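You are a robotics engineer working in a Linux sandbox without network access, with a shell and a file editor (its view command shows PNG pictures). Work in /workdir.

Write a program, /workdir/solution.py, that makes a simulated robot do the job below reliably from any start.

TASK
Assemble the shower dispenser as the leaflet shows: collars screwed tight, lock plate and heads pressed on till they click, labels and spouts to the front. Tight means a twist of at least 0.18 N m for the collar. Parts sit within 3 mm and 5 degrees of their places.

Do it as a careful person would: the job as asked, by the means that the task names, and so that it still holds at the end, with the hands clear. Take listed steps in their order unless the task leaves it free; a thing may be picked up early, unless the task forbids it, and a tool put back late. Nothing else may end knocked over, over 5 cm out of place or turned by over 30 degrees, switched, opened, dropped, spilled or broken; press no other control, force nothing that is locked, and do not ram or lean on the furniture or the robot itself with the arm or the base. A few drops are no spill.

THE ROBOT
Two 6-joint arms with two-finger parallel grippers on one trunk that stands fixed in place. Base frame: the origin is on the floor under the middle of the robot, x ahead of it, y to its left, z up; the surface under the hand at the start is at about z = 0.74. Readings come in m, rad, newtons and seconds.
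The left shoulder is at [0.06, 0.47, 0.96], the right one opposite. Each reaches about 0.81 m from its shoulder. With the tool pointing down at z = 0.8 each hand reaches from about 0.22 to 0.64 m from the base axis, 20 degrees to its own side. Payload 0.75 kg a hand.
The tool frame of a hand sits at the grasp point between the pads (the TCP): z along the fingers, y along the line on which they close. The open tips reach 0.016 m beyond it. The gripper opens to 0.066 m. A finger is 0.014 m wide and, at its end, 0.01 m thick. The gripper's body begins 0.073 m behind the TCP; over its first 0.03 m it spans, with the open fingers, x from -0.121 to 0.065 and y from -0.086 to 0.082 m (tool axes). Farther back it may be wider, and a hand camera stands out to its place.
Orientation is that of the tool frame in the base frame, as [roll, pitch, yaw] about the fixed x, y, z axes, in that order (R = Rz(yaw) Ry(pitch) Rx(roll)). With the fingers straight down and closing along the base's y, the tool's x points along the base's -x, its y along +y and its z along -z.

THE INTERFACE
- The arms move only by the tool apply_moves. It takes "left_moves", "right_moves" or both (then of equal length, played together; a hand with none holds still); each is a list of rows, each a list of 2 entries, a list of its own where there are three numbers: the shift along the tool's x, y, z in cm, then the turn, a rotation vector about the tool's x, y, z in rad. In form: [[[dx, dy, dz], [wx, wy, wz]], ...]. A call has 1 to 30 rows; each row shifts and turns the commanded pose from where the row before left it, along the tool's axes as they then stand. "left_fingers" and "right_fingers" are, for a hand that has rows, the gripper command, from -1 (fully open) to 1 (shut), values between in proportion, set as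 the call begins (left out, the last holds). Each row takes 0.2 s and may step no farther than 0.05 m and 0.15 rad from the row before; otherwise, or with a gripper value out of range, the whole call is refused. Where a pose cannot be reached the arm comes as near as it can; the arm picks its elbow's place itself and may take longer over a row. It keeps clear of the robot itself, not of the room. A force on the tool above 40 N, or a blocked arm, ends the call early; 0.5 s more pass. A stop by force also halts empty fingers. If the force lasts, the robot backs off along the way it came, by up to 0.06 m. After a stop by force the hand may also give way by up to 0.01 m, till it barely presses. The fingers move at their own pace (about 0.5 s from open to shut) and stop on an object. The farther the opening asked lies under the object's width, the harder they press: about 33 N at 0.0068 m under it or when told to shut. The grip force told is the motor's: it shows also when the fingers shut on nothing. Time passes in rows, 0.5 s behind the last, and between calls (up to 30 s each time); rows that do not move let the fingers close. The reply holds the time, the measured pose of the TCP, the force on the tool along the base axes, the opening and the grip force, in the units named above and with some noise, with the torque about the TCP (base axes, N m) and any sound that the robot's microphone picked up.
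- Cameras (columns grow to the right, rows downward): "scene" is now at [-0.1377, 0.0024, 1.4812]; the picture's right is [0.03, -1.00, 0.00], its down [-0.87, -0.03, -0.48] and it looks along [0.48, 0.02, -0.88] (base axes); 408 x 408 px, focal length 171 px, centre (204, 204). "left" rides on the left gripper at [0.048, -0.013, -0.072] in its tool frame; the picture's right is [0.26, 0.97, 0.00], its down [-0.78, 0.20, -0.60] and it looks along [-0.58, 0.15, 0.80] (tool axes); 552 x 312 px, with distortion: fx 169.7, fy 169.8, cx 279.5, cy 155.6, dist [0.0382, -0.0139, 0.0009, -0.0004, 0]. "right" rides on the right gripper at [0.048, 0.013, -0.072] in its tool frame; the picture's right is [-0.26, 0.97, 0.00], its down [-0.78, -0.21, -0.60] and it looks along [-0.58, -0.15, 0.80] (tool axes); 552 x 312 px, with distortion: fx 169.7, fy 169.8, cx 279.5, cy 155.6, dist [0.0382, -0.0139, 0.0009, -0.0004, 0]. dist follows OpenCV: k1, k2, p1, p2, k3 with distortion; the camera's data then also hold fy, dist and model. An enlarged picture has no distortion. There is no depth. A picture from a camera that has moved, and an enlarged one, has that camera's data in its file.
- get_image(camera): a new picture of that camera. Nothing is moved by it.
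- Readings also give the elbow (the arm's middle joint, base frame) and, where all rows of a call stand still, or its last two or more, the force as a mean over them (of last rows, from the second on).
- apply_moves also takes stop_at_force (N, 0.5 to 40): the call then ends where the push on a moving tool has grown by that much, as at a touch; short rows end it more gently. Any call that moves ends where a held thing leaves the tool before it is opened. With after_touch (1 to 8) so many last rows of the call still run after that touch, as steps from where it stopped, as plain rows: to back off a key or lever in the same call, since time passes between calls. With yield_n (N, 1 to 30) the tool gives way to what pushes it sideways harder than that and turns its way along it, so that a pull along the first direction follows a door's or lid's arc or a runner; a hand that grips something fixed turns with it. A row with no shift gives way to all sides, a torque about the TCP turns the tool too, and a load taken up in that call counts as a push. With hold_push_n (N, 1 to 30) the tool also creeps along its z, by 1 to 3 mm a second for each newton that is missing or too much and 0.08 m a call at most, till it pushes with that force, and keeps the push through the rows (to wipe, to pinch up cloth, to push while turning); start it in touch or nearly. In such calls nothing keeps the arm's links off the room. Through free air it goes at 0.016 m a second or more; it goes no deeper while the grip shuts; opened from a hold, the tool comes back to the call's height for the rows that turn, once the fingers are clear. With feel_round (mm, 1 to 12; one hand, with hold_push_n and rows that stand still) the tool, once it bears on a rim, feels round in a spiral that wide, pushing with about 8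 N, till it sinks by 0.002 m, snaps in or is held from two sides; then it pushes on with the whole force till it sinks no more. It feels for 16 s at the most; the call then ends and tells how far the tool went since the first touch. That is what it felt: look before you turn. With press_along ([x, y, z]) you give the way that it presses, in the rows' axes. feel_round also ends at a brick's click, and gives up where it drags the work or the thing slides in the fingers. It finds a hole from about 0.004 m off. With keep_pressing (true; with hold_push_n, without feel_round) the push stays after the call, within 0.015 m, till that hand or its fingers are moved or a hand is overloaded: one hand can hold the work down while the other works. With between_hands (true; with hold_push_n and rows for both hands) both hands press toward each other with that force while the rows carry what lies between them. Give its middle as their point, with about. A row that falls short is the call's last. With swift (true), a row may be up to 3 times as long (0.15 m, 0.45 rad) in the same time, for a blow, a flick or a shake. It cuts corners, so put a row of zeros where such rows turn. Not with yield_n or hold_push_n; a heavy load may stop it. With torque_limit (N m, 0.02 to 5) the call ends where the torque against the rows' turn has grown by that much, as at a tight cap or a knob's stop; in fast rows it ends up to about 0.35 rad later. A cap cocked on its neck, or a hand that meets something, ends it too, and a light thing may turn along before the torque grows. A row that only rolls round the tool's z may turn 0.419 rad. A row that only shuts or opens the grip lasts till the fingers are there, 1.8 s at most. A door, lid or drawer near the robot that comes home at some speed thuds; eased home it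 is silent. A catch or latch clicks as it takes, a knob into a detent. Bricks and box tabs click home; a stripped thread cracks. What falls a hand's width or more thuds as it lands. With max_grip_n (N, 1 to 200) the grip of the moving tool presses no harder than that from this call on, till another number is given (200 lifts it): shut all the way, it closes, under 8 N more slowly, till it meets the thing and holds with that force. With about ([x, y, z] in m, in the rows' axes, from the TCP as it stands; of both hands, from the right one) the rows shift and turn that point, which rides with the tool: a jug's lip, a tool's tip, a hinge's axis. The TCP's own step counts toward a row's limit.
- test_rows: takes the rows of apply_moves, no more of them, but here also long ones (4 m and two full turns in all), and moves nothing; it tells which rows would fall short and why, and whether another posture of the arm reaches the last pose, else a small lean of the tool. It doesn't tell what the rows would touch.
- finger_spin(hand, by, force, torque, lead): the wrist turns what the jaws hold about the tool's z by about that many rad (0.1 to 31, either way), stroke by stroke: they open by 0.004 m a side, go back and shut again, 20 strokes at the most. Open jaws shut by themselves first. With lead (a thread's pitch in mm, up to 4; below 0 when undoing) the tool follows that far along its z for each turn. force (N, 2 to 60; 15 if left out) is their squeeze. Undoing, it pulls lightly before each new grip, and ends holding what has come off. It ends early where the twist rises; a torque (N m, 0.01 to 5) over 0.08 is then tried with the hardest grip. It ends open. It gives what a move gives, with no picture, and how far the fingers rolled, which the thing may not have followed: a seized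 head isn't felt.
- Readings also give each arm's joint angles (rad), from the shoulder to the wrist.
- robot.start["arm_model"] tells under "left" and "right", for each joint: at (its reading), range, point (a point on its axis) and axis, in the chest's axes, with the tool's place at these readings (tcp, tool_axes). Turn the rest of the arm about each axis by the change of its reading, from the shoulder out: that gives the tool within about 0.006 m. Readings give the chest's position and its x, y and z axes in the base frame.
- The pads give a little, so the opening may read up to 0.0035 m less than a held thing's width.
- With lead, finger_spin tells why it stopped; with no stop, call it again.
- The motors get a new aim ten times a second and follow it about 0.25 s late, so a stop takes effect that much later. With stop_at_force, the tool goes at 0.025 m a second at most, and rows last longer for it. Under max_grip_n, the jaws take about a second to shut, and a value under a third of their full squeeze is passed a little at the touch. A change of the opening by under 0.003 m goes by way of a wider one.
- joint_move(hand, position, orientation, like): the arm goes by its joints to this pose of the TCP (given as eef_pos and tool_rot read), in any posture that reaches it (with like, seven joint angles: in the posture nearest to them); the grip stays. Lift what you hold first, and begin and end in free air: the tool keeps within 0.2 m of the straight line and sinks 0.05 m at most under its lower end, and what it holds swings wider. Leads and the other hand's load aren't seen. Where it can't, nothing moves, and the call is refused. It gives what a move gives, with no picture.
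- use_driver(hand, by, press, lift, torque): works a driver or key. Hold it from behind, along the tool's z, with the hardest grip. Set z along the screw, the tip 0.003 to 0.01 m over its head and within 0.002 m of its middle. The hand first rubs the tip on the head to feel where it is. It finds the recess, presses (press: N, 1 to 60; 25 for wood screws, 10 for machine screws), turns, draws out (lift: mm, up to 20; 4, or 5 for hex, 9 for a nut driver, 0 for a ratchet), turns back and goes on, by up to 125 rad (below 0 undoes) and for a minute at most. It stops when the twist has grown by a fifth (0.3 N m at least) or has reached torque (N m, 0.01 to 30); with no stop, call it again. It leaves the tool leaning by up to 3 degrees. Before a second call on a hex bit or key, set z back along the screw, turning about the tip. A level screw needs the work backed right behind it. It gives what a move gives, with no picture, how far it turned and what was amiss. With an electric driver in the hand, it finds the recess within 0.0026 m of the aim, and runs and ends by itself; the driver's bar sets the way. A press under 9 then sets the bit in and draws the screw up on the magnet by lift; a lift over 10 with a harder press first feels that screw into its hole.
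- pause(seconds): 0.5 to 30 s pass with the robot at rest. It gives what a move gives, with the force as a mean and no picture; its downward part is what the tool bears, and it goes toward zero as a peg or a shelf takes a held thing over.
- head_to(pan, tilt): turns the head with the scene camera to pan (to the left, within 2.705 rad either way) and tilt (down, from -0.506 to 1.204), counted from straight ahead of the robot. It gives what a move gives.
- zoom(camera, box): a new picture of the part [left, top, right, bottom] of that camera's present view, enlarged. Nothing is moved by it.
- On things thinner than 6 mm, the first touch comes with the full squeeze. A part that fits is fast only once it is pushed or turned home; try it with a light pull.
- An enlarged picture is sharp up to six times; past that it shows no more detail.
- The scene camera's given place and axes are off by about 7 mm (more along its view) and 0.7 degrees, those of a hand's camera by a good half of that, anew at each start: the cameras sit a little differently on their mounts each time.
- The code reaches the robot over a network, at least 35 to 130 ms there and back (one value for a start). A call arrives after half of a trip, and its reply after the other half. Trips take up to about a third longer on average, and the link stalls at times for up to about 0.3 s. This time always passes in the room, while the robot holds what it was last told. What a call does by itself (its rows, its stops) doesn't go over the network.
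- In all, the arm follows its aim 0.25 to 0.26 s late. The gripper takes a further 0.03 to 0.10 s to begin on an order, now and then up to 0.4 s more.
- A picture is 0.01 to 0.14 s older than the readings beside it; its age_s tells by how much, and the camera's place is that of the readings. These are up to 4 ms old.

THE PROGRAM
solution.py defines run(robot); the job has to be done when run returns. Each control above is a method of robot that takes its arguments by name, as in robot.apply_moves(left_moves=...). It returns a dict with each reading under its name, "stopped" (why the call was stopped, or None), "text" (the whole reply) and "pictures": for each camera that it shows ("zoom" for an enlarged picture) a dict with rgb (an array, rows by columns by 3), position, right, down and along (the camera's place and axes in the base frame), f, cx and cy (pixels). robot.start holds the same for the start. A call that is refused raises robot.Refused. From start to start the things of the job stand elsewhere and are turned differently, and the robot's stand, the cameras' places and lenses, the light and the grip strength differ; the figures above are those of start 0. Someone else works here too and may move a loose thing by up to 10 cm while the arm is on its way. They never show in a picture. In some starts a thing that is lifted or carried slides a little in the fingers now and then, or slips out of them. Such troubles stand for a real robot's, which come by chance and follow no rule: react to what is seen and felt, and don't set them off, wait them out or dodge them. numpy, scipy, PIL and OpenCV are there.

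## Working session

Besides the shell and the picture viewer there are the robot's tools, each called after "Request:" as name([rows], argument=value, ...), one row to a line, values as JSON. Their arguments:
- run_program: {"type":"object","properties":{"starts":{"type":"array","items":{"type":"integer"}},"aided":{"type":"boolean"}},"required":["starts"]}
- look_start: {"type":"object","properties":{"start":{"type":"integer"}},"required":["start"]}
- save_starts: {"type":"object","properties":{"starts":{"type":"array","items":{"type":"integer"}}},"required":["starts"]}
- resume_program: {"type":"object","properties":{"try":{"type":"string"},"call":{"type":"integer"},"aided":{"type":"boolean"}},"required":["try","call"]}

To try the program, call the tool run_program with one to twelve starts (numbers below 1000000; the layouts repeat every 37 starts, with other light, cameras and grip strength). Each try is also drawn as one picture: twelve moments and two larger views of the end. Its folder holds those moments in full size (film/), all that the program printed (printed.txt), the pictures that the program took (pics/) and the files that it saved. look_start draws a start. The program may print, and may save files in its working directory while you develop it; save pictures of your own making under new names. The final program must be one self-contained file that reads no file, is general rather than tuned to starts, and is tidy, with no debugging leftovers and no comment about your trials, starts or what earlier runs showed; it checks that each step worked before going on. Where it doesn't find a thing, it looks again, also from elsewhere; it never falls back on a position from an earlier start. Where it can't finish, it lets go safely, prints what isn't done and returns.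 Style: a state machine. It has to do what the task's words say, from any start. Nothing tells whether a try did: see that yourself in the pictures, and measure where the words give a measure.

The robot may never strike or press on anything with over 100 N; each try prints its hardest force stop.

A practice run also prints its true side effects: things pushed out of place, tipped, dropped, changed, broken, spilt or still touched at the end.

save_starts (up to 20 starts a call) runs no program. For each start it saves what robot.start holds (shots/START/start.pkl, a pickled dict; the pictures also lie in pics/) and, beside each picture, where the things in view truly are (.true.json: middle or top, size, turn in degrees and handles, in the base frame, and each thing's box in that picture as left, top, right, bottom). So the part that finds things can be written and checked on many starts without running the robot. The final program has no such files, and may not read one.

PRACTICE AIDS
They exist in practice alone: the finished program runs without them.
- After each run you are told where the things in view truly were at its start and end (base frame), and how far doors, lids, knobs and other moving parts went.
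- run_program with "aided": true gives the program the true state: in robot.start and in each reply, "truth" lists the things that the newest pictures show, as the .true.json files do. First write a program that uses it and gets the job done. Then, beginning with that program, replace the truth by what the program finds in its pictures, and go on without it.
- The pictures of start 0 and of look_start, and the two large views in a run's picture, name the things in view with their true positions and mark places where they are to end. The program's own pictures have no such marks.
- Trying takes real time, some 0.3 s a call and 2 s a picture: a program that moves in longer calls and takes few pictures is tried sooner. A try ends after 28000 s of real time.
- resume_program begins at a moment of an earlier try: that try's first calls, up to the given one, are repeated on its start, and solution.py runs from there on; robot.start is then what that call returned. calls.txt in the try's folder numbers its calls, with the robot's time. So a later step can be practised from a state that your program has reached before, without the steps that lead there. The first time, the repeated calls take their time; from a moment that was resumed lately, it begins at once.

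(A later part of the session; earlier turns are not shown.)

```bash
cd /workdir; ls; wc -l src/*.py; cat exp.py; cat mk.sh
```

```text
C.pkl
D.json
H0.pkl
HL.pkl
HV.pkl
SC.pkl
SH.pkl
SH2.pkl
WS.pkl
bak
bundle.out
bundle.py
crop.py
dbg.py
dev.py
dims.py
ed.py
exp.py
explib.py
f.sh
hv.py
lay.py
lg.sh
mk.sh
mont.py
old
old_chain.py
ov.py
pc.py
pics
prof
prof.py
runs
sheet.py
shh.py
shots
shp.py
shv.py
solution.py
src
start0
t1.py
t10.py
t11.py
t12.py
t13.py
t14.py
t15.py
t16.py
t17.py
t18.py
t19.py
t2.py
t3.py
t4.out
t4.py
t5.py
t5b.py
t6.py
t7.py
t8.py
t9.py
v
   240 src/a_geom.py
   251 src/b_view.py
    46 src/c_arm.py
   222 src/d_arm.py
   121 src/e_models.py
   298 src/f_things.py
   313 src/g_world.py
   352 src/h_plan.py
   345 src/i_skills.py
   224 src/j_job.py
  2412 total
def run(robot):
    global sink, best_move
    _sink, _best, count = sink, best_move, dict(sink=0, move=0)
    def sink(move, aside=np.zeros(3)):
        if move.thing.kind is HEAD and isinstance(move.seat, Seat):
            count['sink'] += 1
            if count['sink'] == 1:
                a = RANDOM.uniform(0, 6.28); aside = 2.8 * MM * vec(np.cos(a), np.sin(a), 0); log('HOOK aside', aside * 1e3)
                move.arm.settle(frame(p=aside) @ move.placing(18 * MM), across=0.5 * MM)
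        return _sink(move, aside)
    def best_move(world, things, seats):
        m = _best(world, things, seats)
        if m and m.thing.kind is HEAD and isinstance(m.seat, Seat) and sum(s.done for s in seats) == 1:
            m.turn = spin(Z, 7 * DEG); log('HOOK yaw')
        return m
    dev_run(robot, None, 6)
#!/bin/bash
# mk.sh exp.py -> solution.py with the dev harness
cd /workdir; (for f in src/[a-y]_*.py; do cat $f; echo; echo; done; cat dbg.py; [ -n "$1" ] && cat $1) > solution.py; python -c "import ast;ast.parse(open('solution.py').read())"
```

Request:
run_program(starts=[85,51,91,103], aided=true)

```text
start 85: the program ran to its end; ended at 1606 s after 1156 calls; force stops 0; side effects: none; picture: runs/028_start85/film.png
truly, at the start (base frame, m): shampoo bottle middle [0.416, 0.347, 0.803], turned 76.0 degrees; pump middle [0.565, 0.44, 0.816], turned -90.0 degrees; conditioner bottle middle [0.494, 0.391, 0.803], turned -54.0 degrees; pump middle [0.565, 0.38, 0.816], turned -90.0 degrees; body wash bottle middle [0.711, 0.43, 0.765], turned 164.0 degrees; pump middle [0.565, 0.32, 0.816], turned -90.0 degrees; collar middle [0.39, -0.055, 0.758], turned -90.0 degrees; pump head middle [0.535, -0.081, 0.76], turned 22.0 degrees; collar middle [0.39, -0.115, 0.758], turned -90.0 degrees; pump head middle [0.541, -0.135, 0.772], turned -90.0 degrees; collar middle [0.39, -0.175, 0.758], turned -90.0 degrees; pump head middle [0.551, -0.223, 0.76], turned -17.0 degrees; lock plate middle [0.56, 0.11, 0.766], turned -90.0 degrees; dispenser bracket middle [0.395, 0.14, 0.806], turned -90.0 degrees; dispenser parts board middle [0.465, 0.14, 0.792], turned -90.0 degrees; yellow cloth middle [0.469, 0.665, 0.746]
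truly, at the end (base frame, m): shampoo bottle middle [0.397, 0.202, 0.811], turned -92.0 degrees; pump middle [0.397, 0.138, 0.836], turned -106.0 degrees; conditioner bottle middle [0.397, 0.138, 0.811], turned -91.0 degrees; body wash bottle middle [0.397, 0.074, 0.811], turned -91.0 degrees; pump middle [0.397, 0.074, 0.836], turned 163.0 degrees; collar middle [0.397, 0.138, 0.862], turned 136.0 degrees; pump head middle [0.383, 0.138, 0.896], turned -89.0 degrees; collar middle [0.397, 0.074, 0.862], turned -144.0 degrees; pump head middle [0.383, 0.074, 0.896], turned -90.0 degrees; collar middle [0.397, 0.202, 0.862], turned -58.0 degrees; pump head middle [0.384, 0.203, 0.898], turned -89.0 degrees; lock plate middle [0.397, 0.138, 0.854], turned 90.0 degrees
Trouble: the left camera does not make out the fingers.
The dispenser is assembled.

start 51: the program ran to its end; ended at 483 s after 456 calls; force stops 0; side effects: none; picture: runs/028_start51/film.png
truly, at the start (base frame, m): shampoo bottle middle [0.525, 0.389, 0.803], turned 111.0 degrees; pump middle [0.615, 0.39, 0.816], turned -90.0 degrees; conditioner bottle middle [0.551, 0.268, 0.803], turned -147.0 degrees; pump middle [0.615, 0.33, 0.816], turned -90.0 degrees; body wash bottle middle [0.368, 0.465, 0.803], turned 118.0 degrees; pump middle [0.615, 0.27, 0.816], turned -90.0 degrees; collar middle [0.44, -0.105, 0.758], turned -90.0 degrees; pump head middle [0.591, -0.125, 0.772], turned -90.0 degrees; collar middle [0.44, -0.165, 0.758], turned -90.0 degrees; pump head middle [0.591, -0.185, 0.772], turned -90.0 degrees; collar middle [0.44, -0.225, 0.758], turned -90.0 degrees; pump head middle [0.591, -0.245, 0.772], turned -90.0 degrees; lock plate middle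 [0.61, 0.06, 0.766], turned -90.0 degrees; dispenser bracket middle [0.445, 0.09, 0.806], turned -90.0 degrees; dispenser parts board middle [0.515, 0.09, 0.792], turned -90.0 degrees; yellow cloth middle [0.519, 0.615, 0.746]
truly, at the end (base frame, m): shampoo bottle middle [0.446, 0.153, 0.811], turned -90.0 degrees; pump middle [0.447, 0.152, 0.836], turned -135.0 degrees; conditioner bottle middle [0.446, 0.089, 0.811], turned -90.0 degrees; pump middle [0.447, 0.026, 0.836], turned -146.0 degrees; body wash bottle middle [0.447, 0.026, 0.811], turned -90.0 degrees; pump middle [0.446, 0.088, 0.836], turned -136.0 degrees; collar middle [0.44, -0.105, 0.758], turned -90.0 degrees; pump head middle [0.591, -0.125, 0.772], turned -90.0 degrees; collar middle [0.447, 0.026, 0.869], turned -29.0 degrees; pump head middle [0.591, -0.185, 0.772], turned -90.0 degrees; collar middle [0.44, -0.225, 0.758], turned -90.0 degrees; lock plate middle [0.61, 0.06, 0.766], turned -90.0 degrees
Trouble: out of reach of the left hand.
Trouble: out of reach of the left hand.
Trouble: out of reach of the left hand.
Trouble: out of reach of the left hand.
Trouble: out of reach of the left hand.
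Trouble: out of reach of the left hand.
Trouble: out of reach of the left hand.
Trouble: out of reach of the left hand.
Trouble: out of reach of the left hand.
Trouble: out of reach of the left hand.
Trouble: out of reach of the left hand.
Not done: collar on the green bottle, collar on the blue bottle, collar on the orange bottle, lock plate, head on the pump in the green bottle, head on the pump in the blue bottle, head on the pump in the orange bottle.

start 91: the program ran to its end; ended at 1323 s after 1004 calls; force stops 0; side effects: none; picture: runs/028_start91/film.png
truly, at the start (base frame, m): shampoo bottle middle [0.586, 0.398, 0.765], turned 3.0 degrees; pump middle [0.465, 0.44, 0.816], turned -90.0 degrees; conditioner bottle middle [0.391, 0.214, 0.803], turned 7.0 degrees; pump middle [0.465, 0.38, 0.816], turned -90.0 degrees; body wash bottle middle [0.385, 0.297, 0.803], turned 69.0 degrees; pump middle [0.465, 0.32, 0.816], turned -90.0 degrees; collar middle [0.29, -0.055, 0.758], turned -90.0 degrees; pump head middle [0.441, -0.075, 0.772], turned -90.0 degrees; collar middle [0.275, -0.12, 0.758], turned -98.0 degrees; pump head middle [0.441, -0.135, 0.772], turned -90.0 degrees; collar middle [0.276, -0.191, 0.758], turned 134.0 degrees; pump head middle [0.44, -0.205, 0.76], turned -153.0 degrees; lock plate middle [0.46, 0.11, 0.766], turned -90.0 degrees; dispenser bracket middle [0.295, 0.14, 0.806], turned -90.0 degrees; dispenser parts board middle [0.365, 0.14, 0.792], turned -90.0 degrees
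truly, at the end (base frame, m): shampoo bottle middle [0.298, 0.202, 0.811], turned -91.0 degrees; conditioner bottle middle [0.297, 0.138, 0.811], turned -90.0 degrees; pump middle [0.297, 0.137, 0.836], turned -6.0 degrees; body wash bottle middle [0.297, 0.073, 0.811], turned -89.0 degrees; pump middle [0.298, 0.202, 0.836], turned -15.0 degrees; collar middle [0.298, 0.202, 0.862], turned -41.0 degrees; pump head middle [0.284, 0.202, 0.897], turned -90.0 degrees; collar middle [0.297, 0.138, 0.862], turned -34.0 degrees; pump head middle [0.284, 0.074, 0.895], turned -91.0 degrees; collar middle [0.297, 0.073, 0.862], turned -145.0 degrees; pump head middle [0.284, 0.137, 0.897], turned -91.0 degrees; lock plate middle [0.297, 0.137, 0.854], turned 90.0 degrees; yellow cloth middle [0.369, 0.665, 0.746]
Trouble: the fingers have met something beside the head.
The dispenser is assembled.

start 103: the program ran to its end; ended at 1258 s after 966 calls; force stops 0; side effects: none; picture: runs/028_start103/film.png
truly, at the start (base frame, m): shampoo bottle middle [0.307, 0.161, 0.803], turned -110.0 degrees; pump middle [0.515, 0.24, 0.816], turned -90.0 degrees; conditioner bottle middle [0.263, -0.087, 0.803], turned 121.0 degrees; pump middle [0.515, 0.18, 0.816], turned -90.0 degrees; body wash bottle middle [0.656, 0.191, 0.765], turned 74.0 degrees; pump middle [0.515, 0.12, 0.816], turned -90.0 degrees; collar middle [0.34, -0.255, 0.758], turned -90.0 degrees; pump head middle [0.491, -0.275, 0.772], turned -90.0 degrees; collar middle [0.34, -0.315, 0.758], turned -90.0 degrees; pump head middle [0.491, -0.335, 0.772], turned -90.0 degrees; collar middle [0.334, -0.363, 0.758], turned 104.0 degrees; pump head middle [0.491, -0.395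, 0.772], turned -90.0 degrees; lock plate middle [0.51, -0.09, 0.766], turned -90.0 degrees; dispenser bracket middle [0.345, -0.06, 0.806], turned -90.0 degrees; dispenser parts board middle [0.415, -0.06, 0.792], turned -90.0 degrees; leaflet middle [0.753, -0.077, 0.873], turned -87.0 degrees
truly, at the end (base frame, m): shampoo bottle middle [0.346, 0.004, 0.811], turned -90.0 degrees; pump middle [0.347, -0.124, 0.836], turned -30.0 degrees; conditioner bottle middle [0.346, -0.059, 0.811], turned -91.0 degrees; body wash bottle middle [0.346, -0.124, 0.811], turned -90.0 degrees; pump middle [0.346, -0.059, 0.836], turned -150.0 degrees; collar middle [0.346, 0.004, 0.862], turned -84.0 degrees; pump head middle [0.333, 0.005, 0.896], turned -91.0 degrees; collar middle [0.346, -0.059, 0.862], turned 107.0 degrees; pump head middle [0.333, -0.124, 0.895], turned -91.0 degrees; collar middle [0.346, -0.124, 0.862], turned 167.0 degrees; pump head middle [0.332, -0.059, 0.897], turned -89.0 degrees; lock plate middle [0.346, -0.059, 0.854], turned 90.0 degrees; yellow cloth middle [0.419, 0.465, 0.746]
The dispenser is assembled.
```

```bash
cd /workdir; cat src/a_geom.py src/b_view.py
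```

```text
from itertools import permutations, product

import numpy as np
import cv2
from scipy.linalg import block_diag
from scipy.spatial import ConvexHull
from scipy.spatial.transform import Rotation

# ---------------------------------------------------------------- rigid motions (4 x 4 matrices; m, rad)

MM = 0.001
DEG = np.pi / 180
X, Y, Z = np.eye(3)
RANDOM = np.random.default_rng(0)


def vec(*values):
    return np.array(values, float)


def dot(a, b):
    return np.einsum('...i,...i', a, b)


def length(v):
    return np.sqrt(dot(v, v))


def unit(v):
    return v / np.maximum(length(v), 1e-12)[..., None]


def turn(rotvecs):
    rotvecs = np.array(rotvecs, float)
    return Rotation.from_rotvec(rotvecs.reshape(-1, 3)).as_matrix().reshape(rotvecs.shape + (3,))


def rotvec(R):
    return Rotation.from_matrix(R.reshape(-1, 3, 3)).as_rotvec().reshape(R.shape[:-1])


def frame(R=np.eye(3), p=(0, 0, 0)):
    T = np.zeros(np.broadcast_shapes(np.shape(R)[:-2], np.shape(p)[:-1]) + (4, 4))
    T[..., :3, :3], T[..., :3, 3], T[..., 3, 3] = R, p, 1
    return T


def shift(x=0.0, y=0.0, z=0.0):
    return frame(p=np.stack(np.broadcast_arrays(x, y, z), -1))


def spin(axis, angle):
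    return frame(turn(np.multiply.outer(angle, axis)))


def inv(T):
    R = np.swapaxes(T[..., :3, :3], -1, -2)
    return frame(R, -(R @ T[..., :3, 3:])[..., 0])


def carry(T, points):
    """Points taken through one pose, or through each of an array of poses."""
    if T.ndim == 2:
        return np.asarray(points) @ T[:3, :3].T + T[:3, 3]
    return points @ np.swapaxes(T[..., :3, :3], -1, -2) + T[..., None, :3, 3]


def nudged(T, step):
    """A pose shifted and turned about its own origin by a six-vector, given in the outer axes."""
    return frame(turn(step[..., 3:]) @ T[..., :3, :3], T[..., :3, 3] + step[..., :3])


def offset(A, B):
    """The six-vector by which A is nudged to B."""
    R = B[..., :3, :3] @ np.swapaxes(A[..., :3, :3], -1, -2)
    return np.concatenate([B[..., :3, 3] - A[..., :3, 3], rotvec(R)], -1)


def wrap(angle, period=2 * np.pi):
    return (angle + period / 2) % period - period / 2


def heading(T):
    return np.arctan2(T[..., 1, 0], T[..., 0, 0])


def lean(T):
    return np.arccos(np.clip(T[..., 2, 2], -1, 1))


def spread(*deviations):
    """A covariance from deviations in mm (three) and degrees (three)."""
    return np.diag((vec(*deviations) * np.repeat([MM, DEG], 3)) ** 2)


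def scatter(covariance, count):
    return RANDOM.standard_normal((count, 6)) @ np.linalg.cholesky(covariance).T


# ---------------------------------------------------------------- shapes: sampled edges and convex solids


class Solid:
    def __init__(self, corners):
        self.corners = corners
        self.planes = np.unique(np.round(ConvexHull(corners).equations, 7), axis=0)
        self.middle = (corners.min(0) + corners.max(0)) / 2
        self.radius = length(corners - self.middle).max()

    def span(self, starts, rays, grow=0.0):
        """Where the lines start + t * ray enter and leave; they miss where the first is the greater."""
        normals = self.planes[:, :3]
        rate = normals @ np.atleast_2d(rays).T + 1e-9
        at = (grow - normals @ np.atleast_2d(starts).T - self.planes[:, 3:]) / rate
        return np.where(rate < 0, at, -np.inf).max(0), np.where(rate > 0, at, np.inf).min(0)


class Shape:
    """A rigid thing, given in mm. Each edge sample has a point, a tangent, two axes across it, in those axes the
    normals of the faces that meet there, a rounding radius, a side (for round flanks) and its edge's number."""

    def __init__(self, pitch=2.0):
        self.pitch = pitch
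        self.table = np.zeros((0, 19), np.float32)
        self.solids = []

    def add(self, P, T, N1, N2, radius=0.0, side=0):
        n, number = len(P), self.table[-1, -1] + 1 if len(self.table) else 0
        U = unit(np.cross(T, vec(0.48, 0.6, 0.64)))
        V = np.cross(T, U)
        vectors = [np.broadcast_to(c, (n, 3)) for c in (P * MM, T, U, V)]
        numbers = [np.broadcast_to(c, n) for c in (dot(N1, U), dot(N1, V), dot(N2, U), dot(N2, V), radius * MM, side, number)]
        self.table = np.vstack([self.table, np.column_stack(vectors + numbers)]).astype(np.float32)

    def line(self, a, b, n1=Z, n2=Z, radius=0.0, side=0):
        a, b = vec(*a), vec(*b)
        n = max(3, int(length(b - a) / self.pitch + 0.5))
        s = (np.arange(n) + 0.5) / n
        if np.ndim(radius):
            radius = radius[0] + s * (radius[1] - radius[0])
        self.add(a + s[:, None] * (b - a), unit(b - a), n1, n2, radius, side)

    def loop(self, corners, normal=Z):
        for a, b in zip(corners, np.roll(corners, 1, 0)):
            self.line(a, b, normal, normal)

    def ring(self, x, y, z, r, up=1, out=1, radius=0.0):
        n = max(16, int(2 * np.pi * r / self.pitch + 0.5))
        for quarter in np.array_split(2 * np.pi * (np.arange(n) + 0.5) / n, 4):
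            radial = np.c_[np.cos(quarter), np.sin(quarter), 0 * quarter]
            P = vec(x, y, z - up * radius) + (r - out * radius) * radial
            self.add(P, np.cross(Z, radial), up * Z, out * radial, radius)

    def solid(self, corners):
        self.solids.append(Solid(np.asarray(corners, float) * MM))

    def box(self, lo, hi, radius=0.0, edges='tbv'):
        """Edges: t on top, b at the bottom, v upright."""
        ends = np.array([lo, hi], float)
        core = ends + [[radius], [-radius]]
        for k in range(3):
            i, j = (k + 1) % 3, (k + 2) % 3
            for si, sj in np.ndindex(2, 2):
                a, b = core.copy()
                a[i] = b[i] = core[si, i]
                a[j] = b[j] = core[sj, j]
                if ('v' if k == 2 else 't' if a[2] == core[1, 2] else 'b') in edges:
                    self.line(a, b, np.eye(3)[i] * (2 * si - 1), np.eye(3)[j] * (2 * sj - 1), radius)
        ends += [[0.35 * radius], [-0.35 * radius]]
        self.solid([ends[list(corner), [0, 1, 2]] for corner in np.ndindex(2, 2, 2)])

    def drum(self, x, y, r, z0, z1, radius=0.0, edges='tbv', top=None):
        """An upright cylinder, or a cone where the top's radius is given."""
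        top = r if top is None else top
        if 't' in edges:
            self.ring(x, y, z1, top, 1, radius=radius)
        if 'b' in edges:
            self.ring(x, y, z0, r, -1, radius=radius)
        if 'v' in edges:
            for side in (1, -1):
                self.line((x, y, z0 + radius), (x, y, z1 - radius), radius=(r, top), side=side)
        cut = 0.35 * radius
        self.solid([[x + (q - cut) * np.cos(t), y + (q - cut) * np.sin(t), z]
                    for q, z in ((r, z0 + cut), (top, z1 - cut)) for t in np.arange(12) * np.pi / 6])

    def outline(self, eye, index=slice(None)):
        """Points and tangents of the edges as an eye (or each of many eyes) sees them, and which of them face it."""
        table, eye = self.table[index], eye.astype(np.float32)
        P, T, U, V = np.split(table[:, :12], 4, 1)
        u1, v1, u2, v2, radius, side = table[:, 12:18].T
        u, v = eye @ U.T - dot(P, U), eye @ V.T - dot(P, V)
        far = np.hypot(u, v) + 1e-9
        s = np.minimum(radius / far, 1)
        out = np.where(side != 0, side, np.sign(u * (v1 + v2) - v * (u1 + u2))) * np.sqrt(1 - s * s)
        P = P + (radius / far * (s * u - out * v))[..., None] * U + (radius / far * (s * v + out * u))[..., None] * V
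        a, b = u * u1 + v * v1 - radius, u * u2 + v * v2 - radius
        return P, T, np.where(side != 0, s < 0.9, np.where(radius > 0, a * b < 0, (a > 0) | (b > 0)))

    def ranges(self, eye, rays, grow):
        """How far each ray from an eye goes till it meets one of the solids, grown by so much."""
        far = np.full(len(rays), 9.0)
        to = np.array([solid.middle for solid in self.solids]) - eye
        radii = np.array([solid.radius for solid in self.solids]) + 2 * abs(grow)
        close = (to @ rays.T) ** 2 > (dot(to, to) - radii ** 2)[:, None]
        for k in np.flatnonzero(close.any(1)):
            enter, leave = self.solids[k].span(eye, rays[close[k]], grow)
            far[close[k]] = np.minimum(far[close[k]], np.where(np.maximum(enter, 0) < leave, enter, 9.0))
        return far

    def outside(self, P):
        """How far each point lies outside the solids (below zero: inside)."""
        flat = P.reshape(-1, 3).T
        depths = [(solid.planes[:, :3] @ flat + solid.planes[:, 3:]).max(0) for solid in self.solids]
        return np.min(depths, 0).reshape(P.shape[:-1])

    def corners(self):
        return np.vstack([solid.corners for solid in self.solids])


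class Body:
    """A shape with a pose, in the world or riding on another body."""

    def __init__(self, shape=None, local=np.eye(4), parent=None, blur=-0.3 * MM):
        self.shape, self.local, self.parent = shape, local, parent
        self.blur = blur

    @property
    def pose(self):
        return self.base @ self.local

    @property
    def base(self):
        return np.eye(4) if self.parent is None else self.parent.pose

    def rides(self, other):
        return self is other or (self.parent is not None and self.parent.rides(other))

    def attach(self, parent):
        pose, self.parent = self.pose, parent
        self.local = inv(self.base) @ pose
# ---------------------------------------------------------------- pictures, and the fitting of bodies to them


def sample(image, uv):
    flat = np.asarray(uv, np.float32).reshape(-1, 2)
    padded = np.zeros((len(flat) // 1024 + 1, 1024, 2), np.float32)
    padded.reshape(-1, 2)[:len(flat)] = flat
    out = cv2.remap(image, padded, None, cv2.INTER_LINEAR, borderMode=cv2.BORDER_REPLICATE)
    return out.reshape(-1, *image.shape[2:])[:len(flat)].reshape(*np.shape(uv)[:-1], *image.shape[2:])


def grain(image, faint):
    """The direction of the edges at each pixel as a doubled angle, about of unit length where they are clear."""
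    gx, gy = (np.atleast_3d(cv2.Sobel(image, cv2.CV_32F, i, 1 - i, scale=1 / 8)) for i in (1, 0))
    xx, xy, yy = (gx * gx).sum(2), (gx * gy).sum(2), (gy * gy).sum(2)
    return np.dstack([xx - yy, 2 * xy]) / (xx + yy + faint ** 2)[..., None]


def doubled(direction):
    """The doubled angle of the normal to a direction in the picture."""
    x, y = direction[..., 0], direction[..., 1]
    return np.stack([y * y - x * x, -2 * x * y], -1) / (x * x + y * y + 1e-12)[..., None]


def ranges(bodies, eye, rays):
    """How far each ray from an eye goes till it meets one of the bodies."""
    far = np.full(len(rays), 9.0)
    for body in bodies:
        pose = body.pose
        far = np.minimum(far, body.shape.ranges((eye - pose[:3, 3]) @ pose[:3, :3], rays @ pose[:3, :3], body.blur))
    return far


class View:
    """One picture with its lens; the camera is a body whose axes are right, down and along."""

    def __init__(self, picture, camera):
        self.camera = camera
        self.rgb = np.ascontiguousarray(picture['rgb'], np.uint8)
        self.size = vec(*self.rgb.shape[1::-1])
        self.f = vec(picture['f'], picture.get('fy', picture['f']))
        self.c = vec(picture['cx'], picture['cy']) - 0.5
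        self.dist = vec(*picture.get('dist', np.zeros(5)))
        axes = np.array([picture['right'], picture['down'], picture['along']], float).T
        self.told = frame(turn(rotvec(axes)), picture['position'])
        self.smooth = cv2.GaussianBlur(self.rgb.astype(np.float32), (0, 0), 0.7)
        self.maps = {}

    def pixels(self, Q):
        """Where points, given in the camera's axes, show."""
        depth = np.maximum(Q[..., 2], 1e-3)
        x, y = Q[..., 0] / depth, Q[..., 1] / depth
        if self.dist.any():
            k1, k2, p1, p2, k3 = self.dist.tolist()
            r2 = np.minimum(x * x + y * y, 4.0)
            k = 1 + r2 * (k1 + r2 * (k2 + r2 * k3))
            x, y = x * k + 2 * p1 * x * y + p2 * (r2 + 2 * x * x), y * k + p1 * (r2 + 2 * y * y) + 2 * p2 * x * y
        (fx, fy), (cx, cy) = self.f.tolist(), self.c.tolist()
        return np.stack([x * fx + cx, y * fy + cy], -1)

    def project(self, P):
        return self.pixels(carry(inv(self.camera.pose), P))

    def rays(self, uv):
        K = np.array([[self.f[0], 0, self.c[0]], [0, self.f[1], self.c[1]], [0, 0, 1]])
        q = cv2.undistortPoints(np.asarray(uv, float).reshape(-1, 1, 2), K, self.dist).reshape(-1, 2)
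        return unit(np.c_[q, np.ones(len(q))]) @ self.camera.pose[:3, :3].T

    def holds(self, uv, border=3):
        half = (self.size - 1) / 2
        return (np.abs(uv[..., 0] - half[0]) < half[0] - border) & (np.abs(uv[..., 1] - half[1]) < half[1] - border)

    def sees(self, P, bodies):
        """Which points of the world lie in the picture and behind none of the bodies."""
        Q = carry(inv(self.camera.pose), P)
        seen = self.holds(self.pixels(Q)) & (length(Q[:, :2]) < 1.9 * Q[:, 2])
        eye = self.camera.pose[:3, 3]
        seen[seen] = length(P[seen] - eye) < ranges(bodies, eye, unit(P[seen] - eye))
        return seen

    def edges(self, blur):
        if 'edges' not in self.maps:
            self.maps['edges'] = grain(np.log(self.smooth + 25), 0.05)
        if blur not in self.maps:
            self.maps[blur] = cv2.GaussianBlur(self.maps['edges'], (0, 0), blur) * max(1.0, blur / 1.5)
        return self.maps[blur]

    def find_edges(self, uv, normal, reach):
        """Looks along each normal for the likeliest edge: how far off it is (px) and how clear (0 to 1)."""
        n = int(np.ceil(reach.max())) + 2
        steps = np.arange(-n, n + 1.0)
        line = uv[:, None] + steps[:, None] * normal[:, None]
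        along = 1.5 * np.c_[normal[:, 1], -normal[:, 0]][:, None]
        profile = sum(sample(self.smooth, line + k * along) for k in (-1, 0, 1)) / 3
        rise = (profile[:, 2:] - profile[:, :-2]) / 2
        slope = length(rise)
        left, mid, right = slope[:, :-2], slope[:, 1:-1], slope[:, 2:]
        place = steps[2:-2] + np.clip((left - right) / (2 * np.minimum(left - 2 * mid + right, -1e-9)), -0.5, 0.5)
        contrast = length(rise[:, 1:-1] / (profile[:, 2:-2] + 25))
        clear = contrast ** 2 / (contrast ** 2 + 0.04 ** 2)
        merit = ((mid >= left) & (mid > right)) * clear * contrast ** 0.3 * np.exp(-(place / reach[:, None]) ** 2)
        best = np.arange(len(uv)), merit.argmax(1)
        return place[best], clear[best] * (merit[best] > 0)


class Trace:
    """The edge samples of some bodies that one view shows, a few pixels apart."""

    def __init__(self, view, bodies, blockers, apart=4):
        self.view, self.bodies = view, bodies
        eye = view.camera.pose[:3, 3]
        self.index = [slice(None)] * len(bodies)
        P, T, facing, owner, edge = self.points()
        number = np.concatenate([np.arange(len(body.shape.table)) for body in bodies])
        keep = np.flatnonzero(facing & (np.abs(dot(unit(P - eye), T)) < 0.985) & view.sees(P, []))
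        cell = (view.project(P[keep]) // apart) @ vec(1, 1000)
        keep = keep[np.unique(edge[keep] * 1e6 + cell, return_index=True)[1]]
        keep = np.sort(keep[view.sees(P[keep], blockers)])
        self.index = [number[keep[owner[keep] == k]] for k in range(len(bodies))]
        self.owner, self.edge = owner[keep], np.unique(edge[keep], return_inverse=True)[1]
        self.count = len(keep)

    def points(self):
        parts = []
        for k, (body, index) in enumerate(zip(self.bodies, self.index)):
            pose = body.pose
            P, T, facing = body.shape.outline(carry(inv(pose), self.view.camera.pose[:3, 3]), index)
            edge = body.shape.table[index, -1] + 1000 * k
            parts.append((carry(pose, P), T @ pose[:3, :3].T, facing, np.full(len(P), k), edge))
        return [np.concatenate(column) for column in zip(*parts)]

    def project(self):
        """Sets the samples' places, their normals in the picture, and how they move along those."""
        self.P, T = self.points()[:2]
        self.uv = self.view.project(self.P)
        slopes = np.stack([self.view.project(self.P + 1e-5 * axis) - self.uv for axis in (X, Y, Z)], -1) / 1e-5
        along = unit(np.einsum('nij,nj->ni', slopes, T))
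        self.normal = np.c_[-along[:, 1], along[:, 0]]
        self.pull = np.einsum('ni,nij->nj', self.normal, slopes)

    def sense(self, mover):
        """For each sample: 1 if it moves with a body, -1 if the camera does, 0 if both or neither do."""
        return vec(*[body.rides(mover) for body in self.bodies])[self.owner] - self.view.camera.rides(mover)

    def jacobian(self, mover):
        R = mover.base[:3, :3]
        arms = self.P - mover.pose[:3, 3]
        return self.sense(mover)[:, None] * np.c_[self.pull @ R, np.cross(arms, self.pull) @ R]


def trace_all(views, bodies, blockers, apart=4):
    traces = [Trace(view, bodies, blockers, apart) for view in views]
    return [trace for trace in traces if trace.count]


def fit(views, bodies, blockers, priors, reaches=(2.0, 1.4, 1.0, 0.7, 0.5, 0.4, 0.4)):
    """Moves the bodies named in priors (body: (pose, covariance)) till the edges of all bodies lie on those of
    the pictures, which are sought within each of the reaches (mm) in turn. Gives the covariance of each."""
    weight = block_diag(*[np.linalg.inv(covariance) for _, covariance in priors.values()])
    for k, reach in enumerate(reaches):
        if k % 4 == 0:
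            traces = trace_all(views, bodies, blockers)
        A = weight.copy()
        b = weight @ np.concatenate([offset(body.local, pose) for body, (pose, _) in priors.items()])
        for trace in traces:
            trace.project()
            scale = length(trace.pull) * MM
            window = np.clip(reach * (scale + 1.5), 1.3, 9)
            off, clear = trace.view.find_edges(trace.uv, trace.normal, window)
            w = clear / (1 + (2 * off / window) ** 2) ** 2
            w /= 0.4 ** 2 + np.bincount(trace.edge, w)[trace.edge] * (0.2 ** 2 + (0.15 * scale) ** 2)
            J = np.hstack([trace.jacobian(body) for body in priors])
            A += J.T @ (J * w[:, None])
            b += J.T @ (w * off)
        for body, step in zip(priors, np.linalg.solve(A, b).reshape(-1, 6)):
            body.local = nudged(body.local, step)
    covariance = np.linalg.inv(A)
    return {body: covariance[6 * k:6 * k + 6, 6 * k:6 * k + 6] for k, body in enumerate(priors)}


def support(views, bodies, blockers, evenly=False):
    """The share of the bodies' visible edges that the pictures bear out, and the number of samples seen. Taken evenly,
    it is low unless edges of all directions are borne out, so that a mere stripe does not pass for a part."""
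    marks, ways = [np.zeros(0)], [np.zeros((0, 2))]
    for trace in trace_all(views, bodies, blockers):
        trace.project()
        near = 0.8 + 0.25 * length(trace.pull) * MM
        off, clear = trace.view.find_edges(trace.uv, trace.normal, 2 * near)
        ways.append(doubled(trace.normal[:, ::-1] * (1, -1)))
        along = dot(unit(sample(trace.view.edges(0.7), trace.uv + off[:, None] * trace.normal)), ways[-1])
        marks.append(np.sqrt(clear) * np.exp(-(off / near) ** 4) * (along > 0.6))
    marks, angles = np.concatenate(marks), np.arange(8) * np.pi / 4
    share = marks.sum() / (len(marks) + 5)
    if evenly:
        weights = np.maximum(np.vstack(ways) @ [np.cos(angles), np.sin(angles)] + 0.3, 0)
        share = min(share, 1.25 * np.min((marks @ weights + 3 * share) / (weights.sum(0) + 3)))
    return share, len(marks)


def scan(view, group, poses, blur):
    """How well the edges of a group of bodies agree at the best of many poses of the first (of nearly one turn),
    and that pose."""
    usual = poses[len(poses) // 2]
    bodies = [Body(body.shape, usual @ inv(group[0].pose) @ body.pose) for body in group]
    P, T = Trace(view, bodies, bodies, 6).points()[:2]
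    ways = doubled(view.project(P + MM * T) - view.project(P))
    uv = view.pixels(carry((inv(view.camera.pose) @ poses @ inv(usual)).astype(np.float32), P.astype(np.float32)))
    merit = np.einsum('nmi,mi,nm->n', sample(view.edges(blur), uv), ways, view.holds(uv)) / (len(P) + 10)
    return merit.max(), poses[merit.argmax()]


def climb(merit, trials, vary, keep, children):
    """Keeps the best trials and lets each give way to the best of its children."""
    parents = trials[np.argsort(-merit(trials))[:keep]]
    brood = vary(np.repeat(parents, children, 0))
    brood[::children] = parents
    best = merit(brood).reshape(len(parents), children).argmax(1)
    return brood[np.arange(len(parents)) * children + best]


def seek(views, bodies, blockers, mover, covariance):
    """Tries many poses of one body within a covariance, and leaves it at the one whose edges agree best."""
    traces = trace_all(views, bodies, blockers, 7)
    for trace in traces:
        trace.project()
    J = np.vstack([np.zeros((1, 6))] + [trace.jacobian(mover) for trace in traces])
    moved = np.count_nonzero(J.any(1))
    if moved < 8:
        return
    H, weight = J.T @ J / moved, np.linalg.inv(covariance)
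    start, base, back = mover.local, mover.base, inv(mover.pose)

    def merit(steps):
        move = base @ nudged(start, steps) @ back
        total = -0.006 * np.sum(steps @ weight * steps, 1)
        for trace in traces:
            view, pick = trace.view, np.flatnonzero(trace.sense(mover))[::moved // 250 + 1]
            to_camera = inv(view.camera.pose) @ (inv(move) if view.camera.rides(mover) else move)
            uv = view.pixels(carry(to_camera.astype(np.float32), trace.P[pick].astype(np.float32)))
            ways = doubled(trace.normal[pick, ::-1] * (1, -1))
            total += np.einsum('nmi,mi->n', sample(view.edges(blur), uv), ways) * (moved // 250 + 1) / moved
        return total

    wide = np.sqrt(np.trace(H @ covariance))
    steps = np.vstack([np.zeros(6), scatter(1.5 * covariance, int(np.clip(20 * wide ** 2, 60, 3000)))])
    for pixels, keep in ((6, 40), (4, 24), (3, 16), (2, 10), (1.4, 6), (1, 4), (0.7, 2)):
        if pixels < 1.2 * max(wide, 1):
            blur = float(np.clip(round(0.7 * pixels), 1, 4))
            near = np.linalg.inv(4 * weight + H * 6 / pixels ** 2)
            steps = climb(merit, steps, lambda s: s + scatter(near, len(s)), keep, 30)
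    mover.local = nudged(start, steps[merit(steps).argmax()])
```

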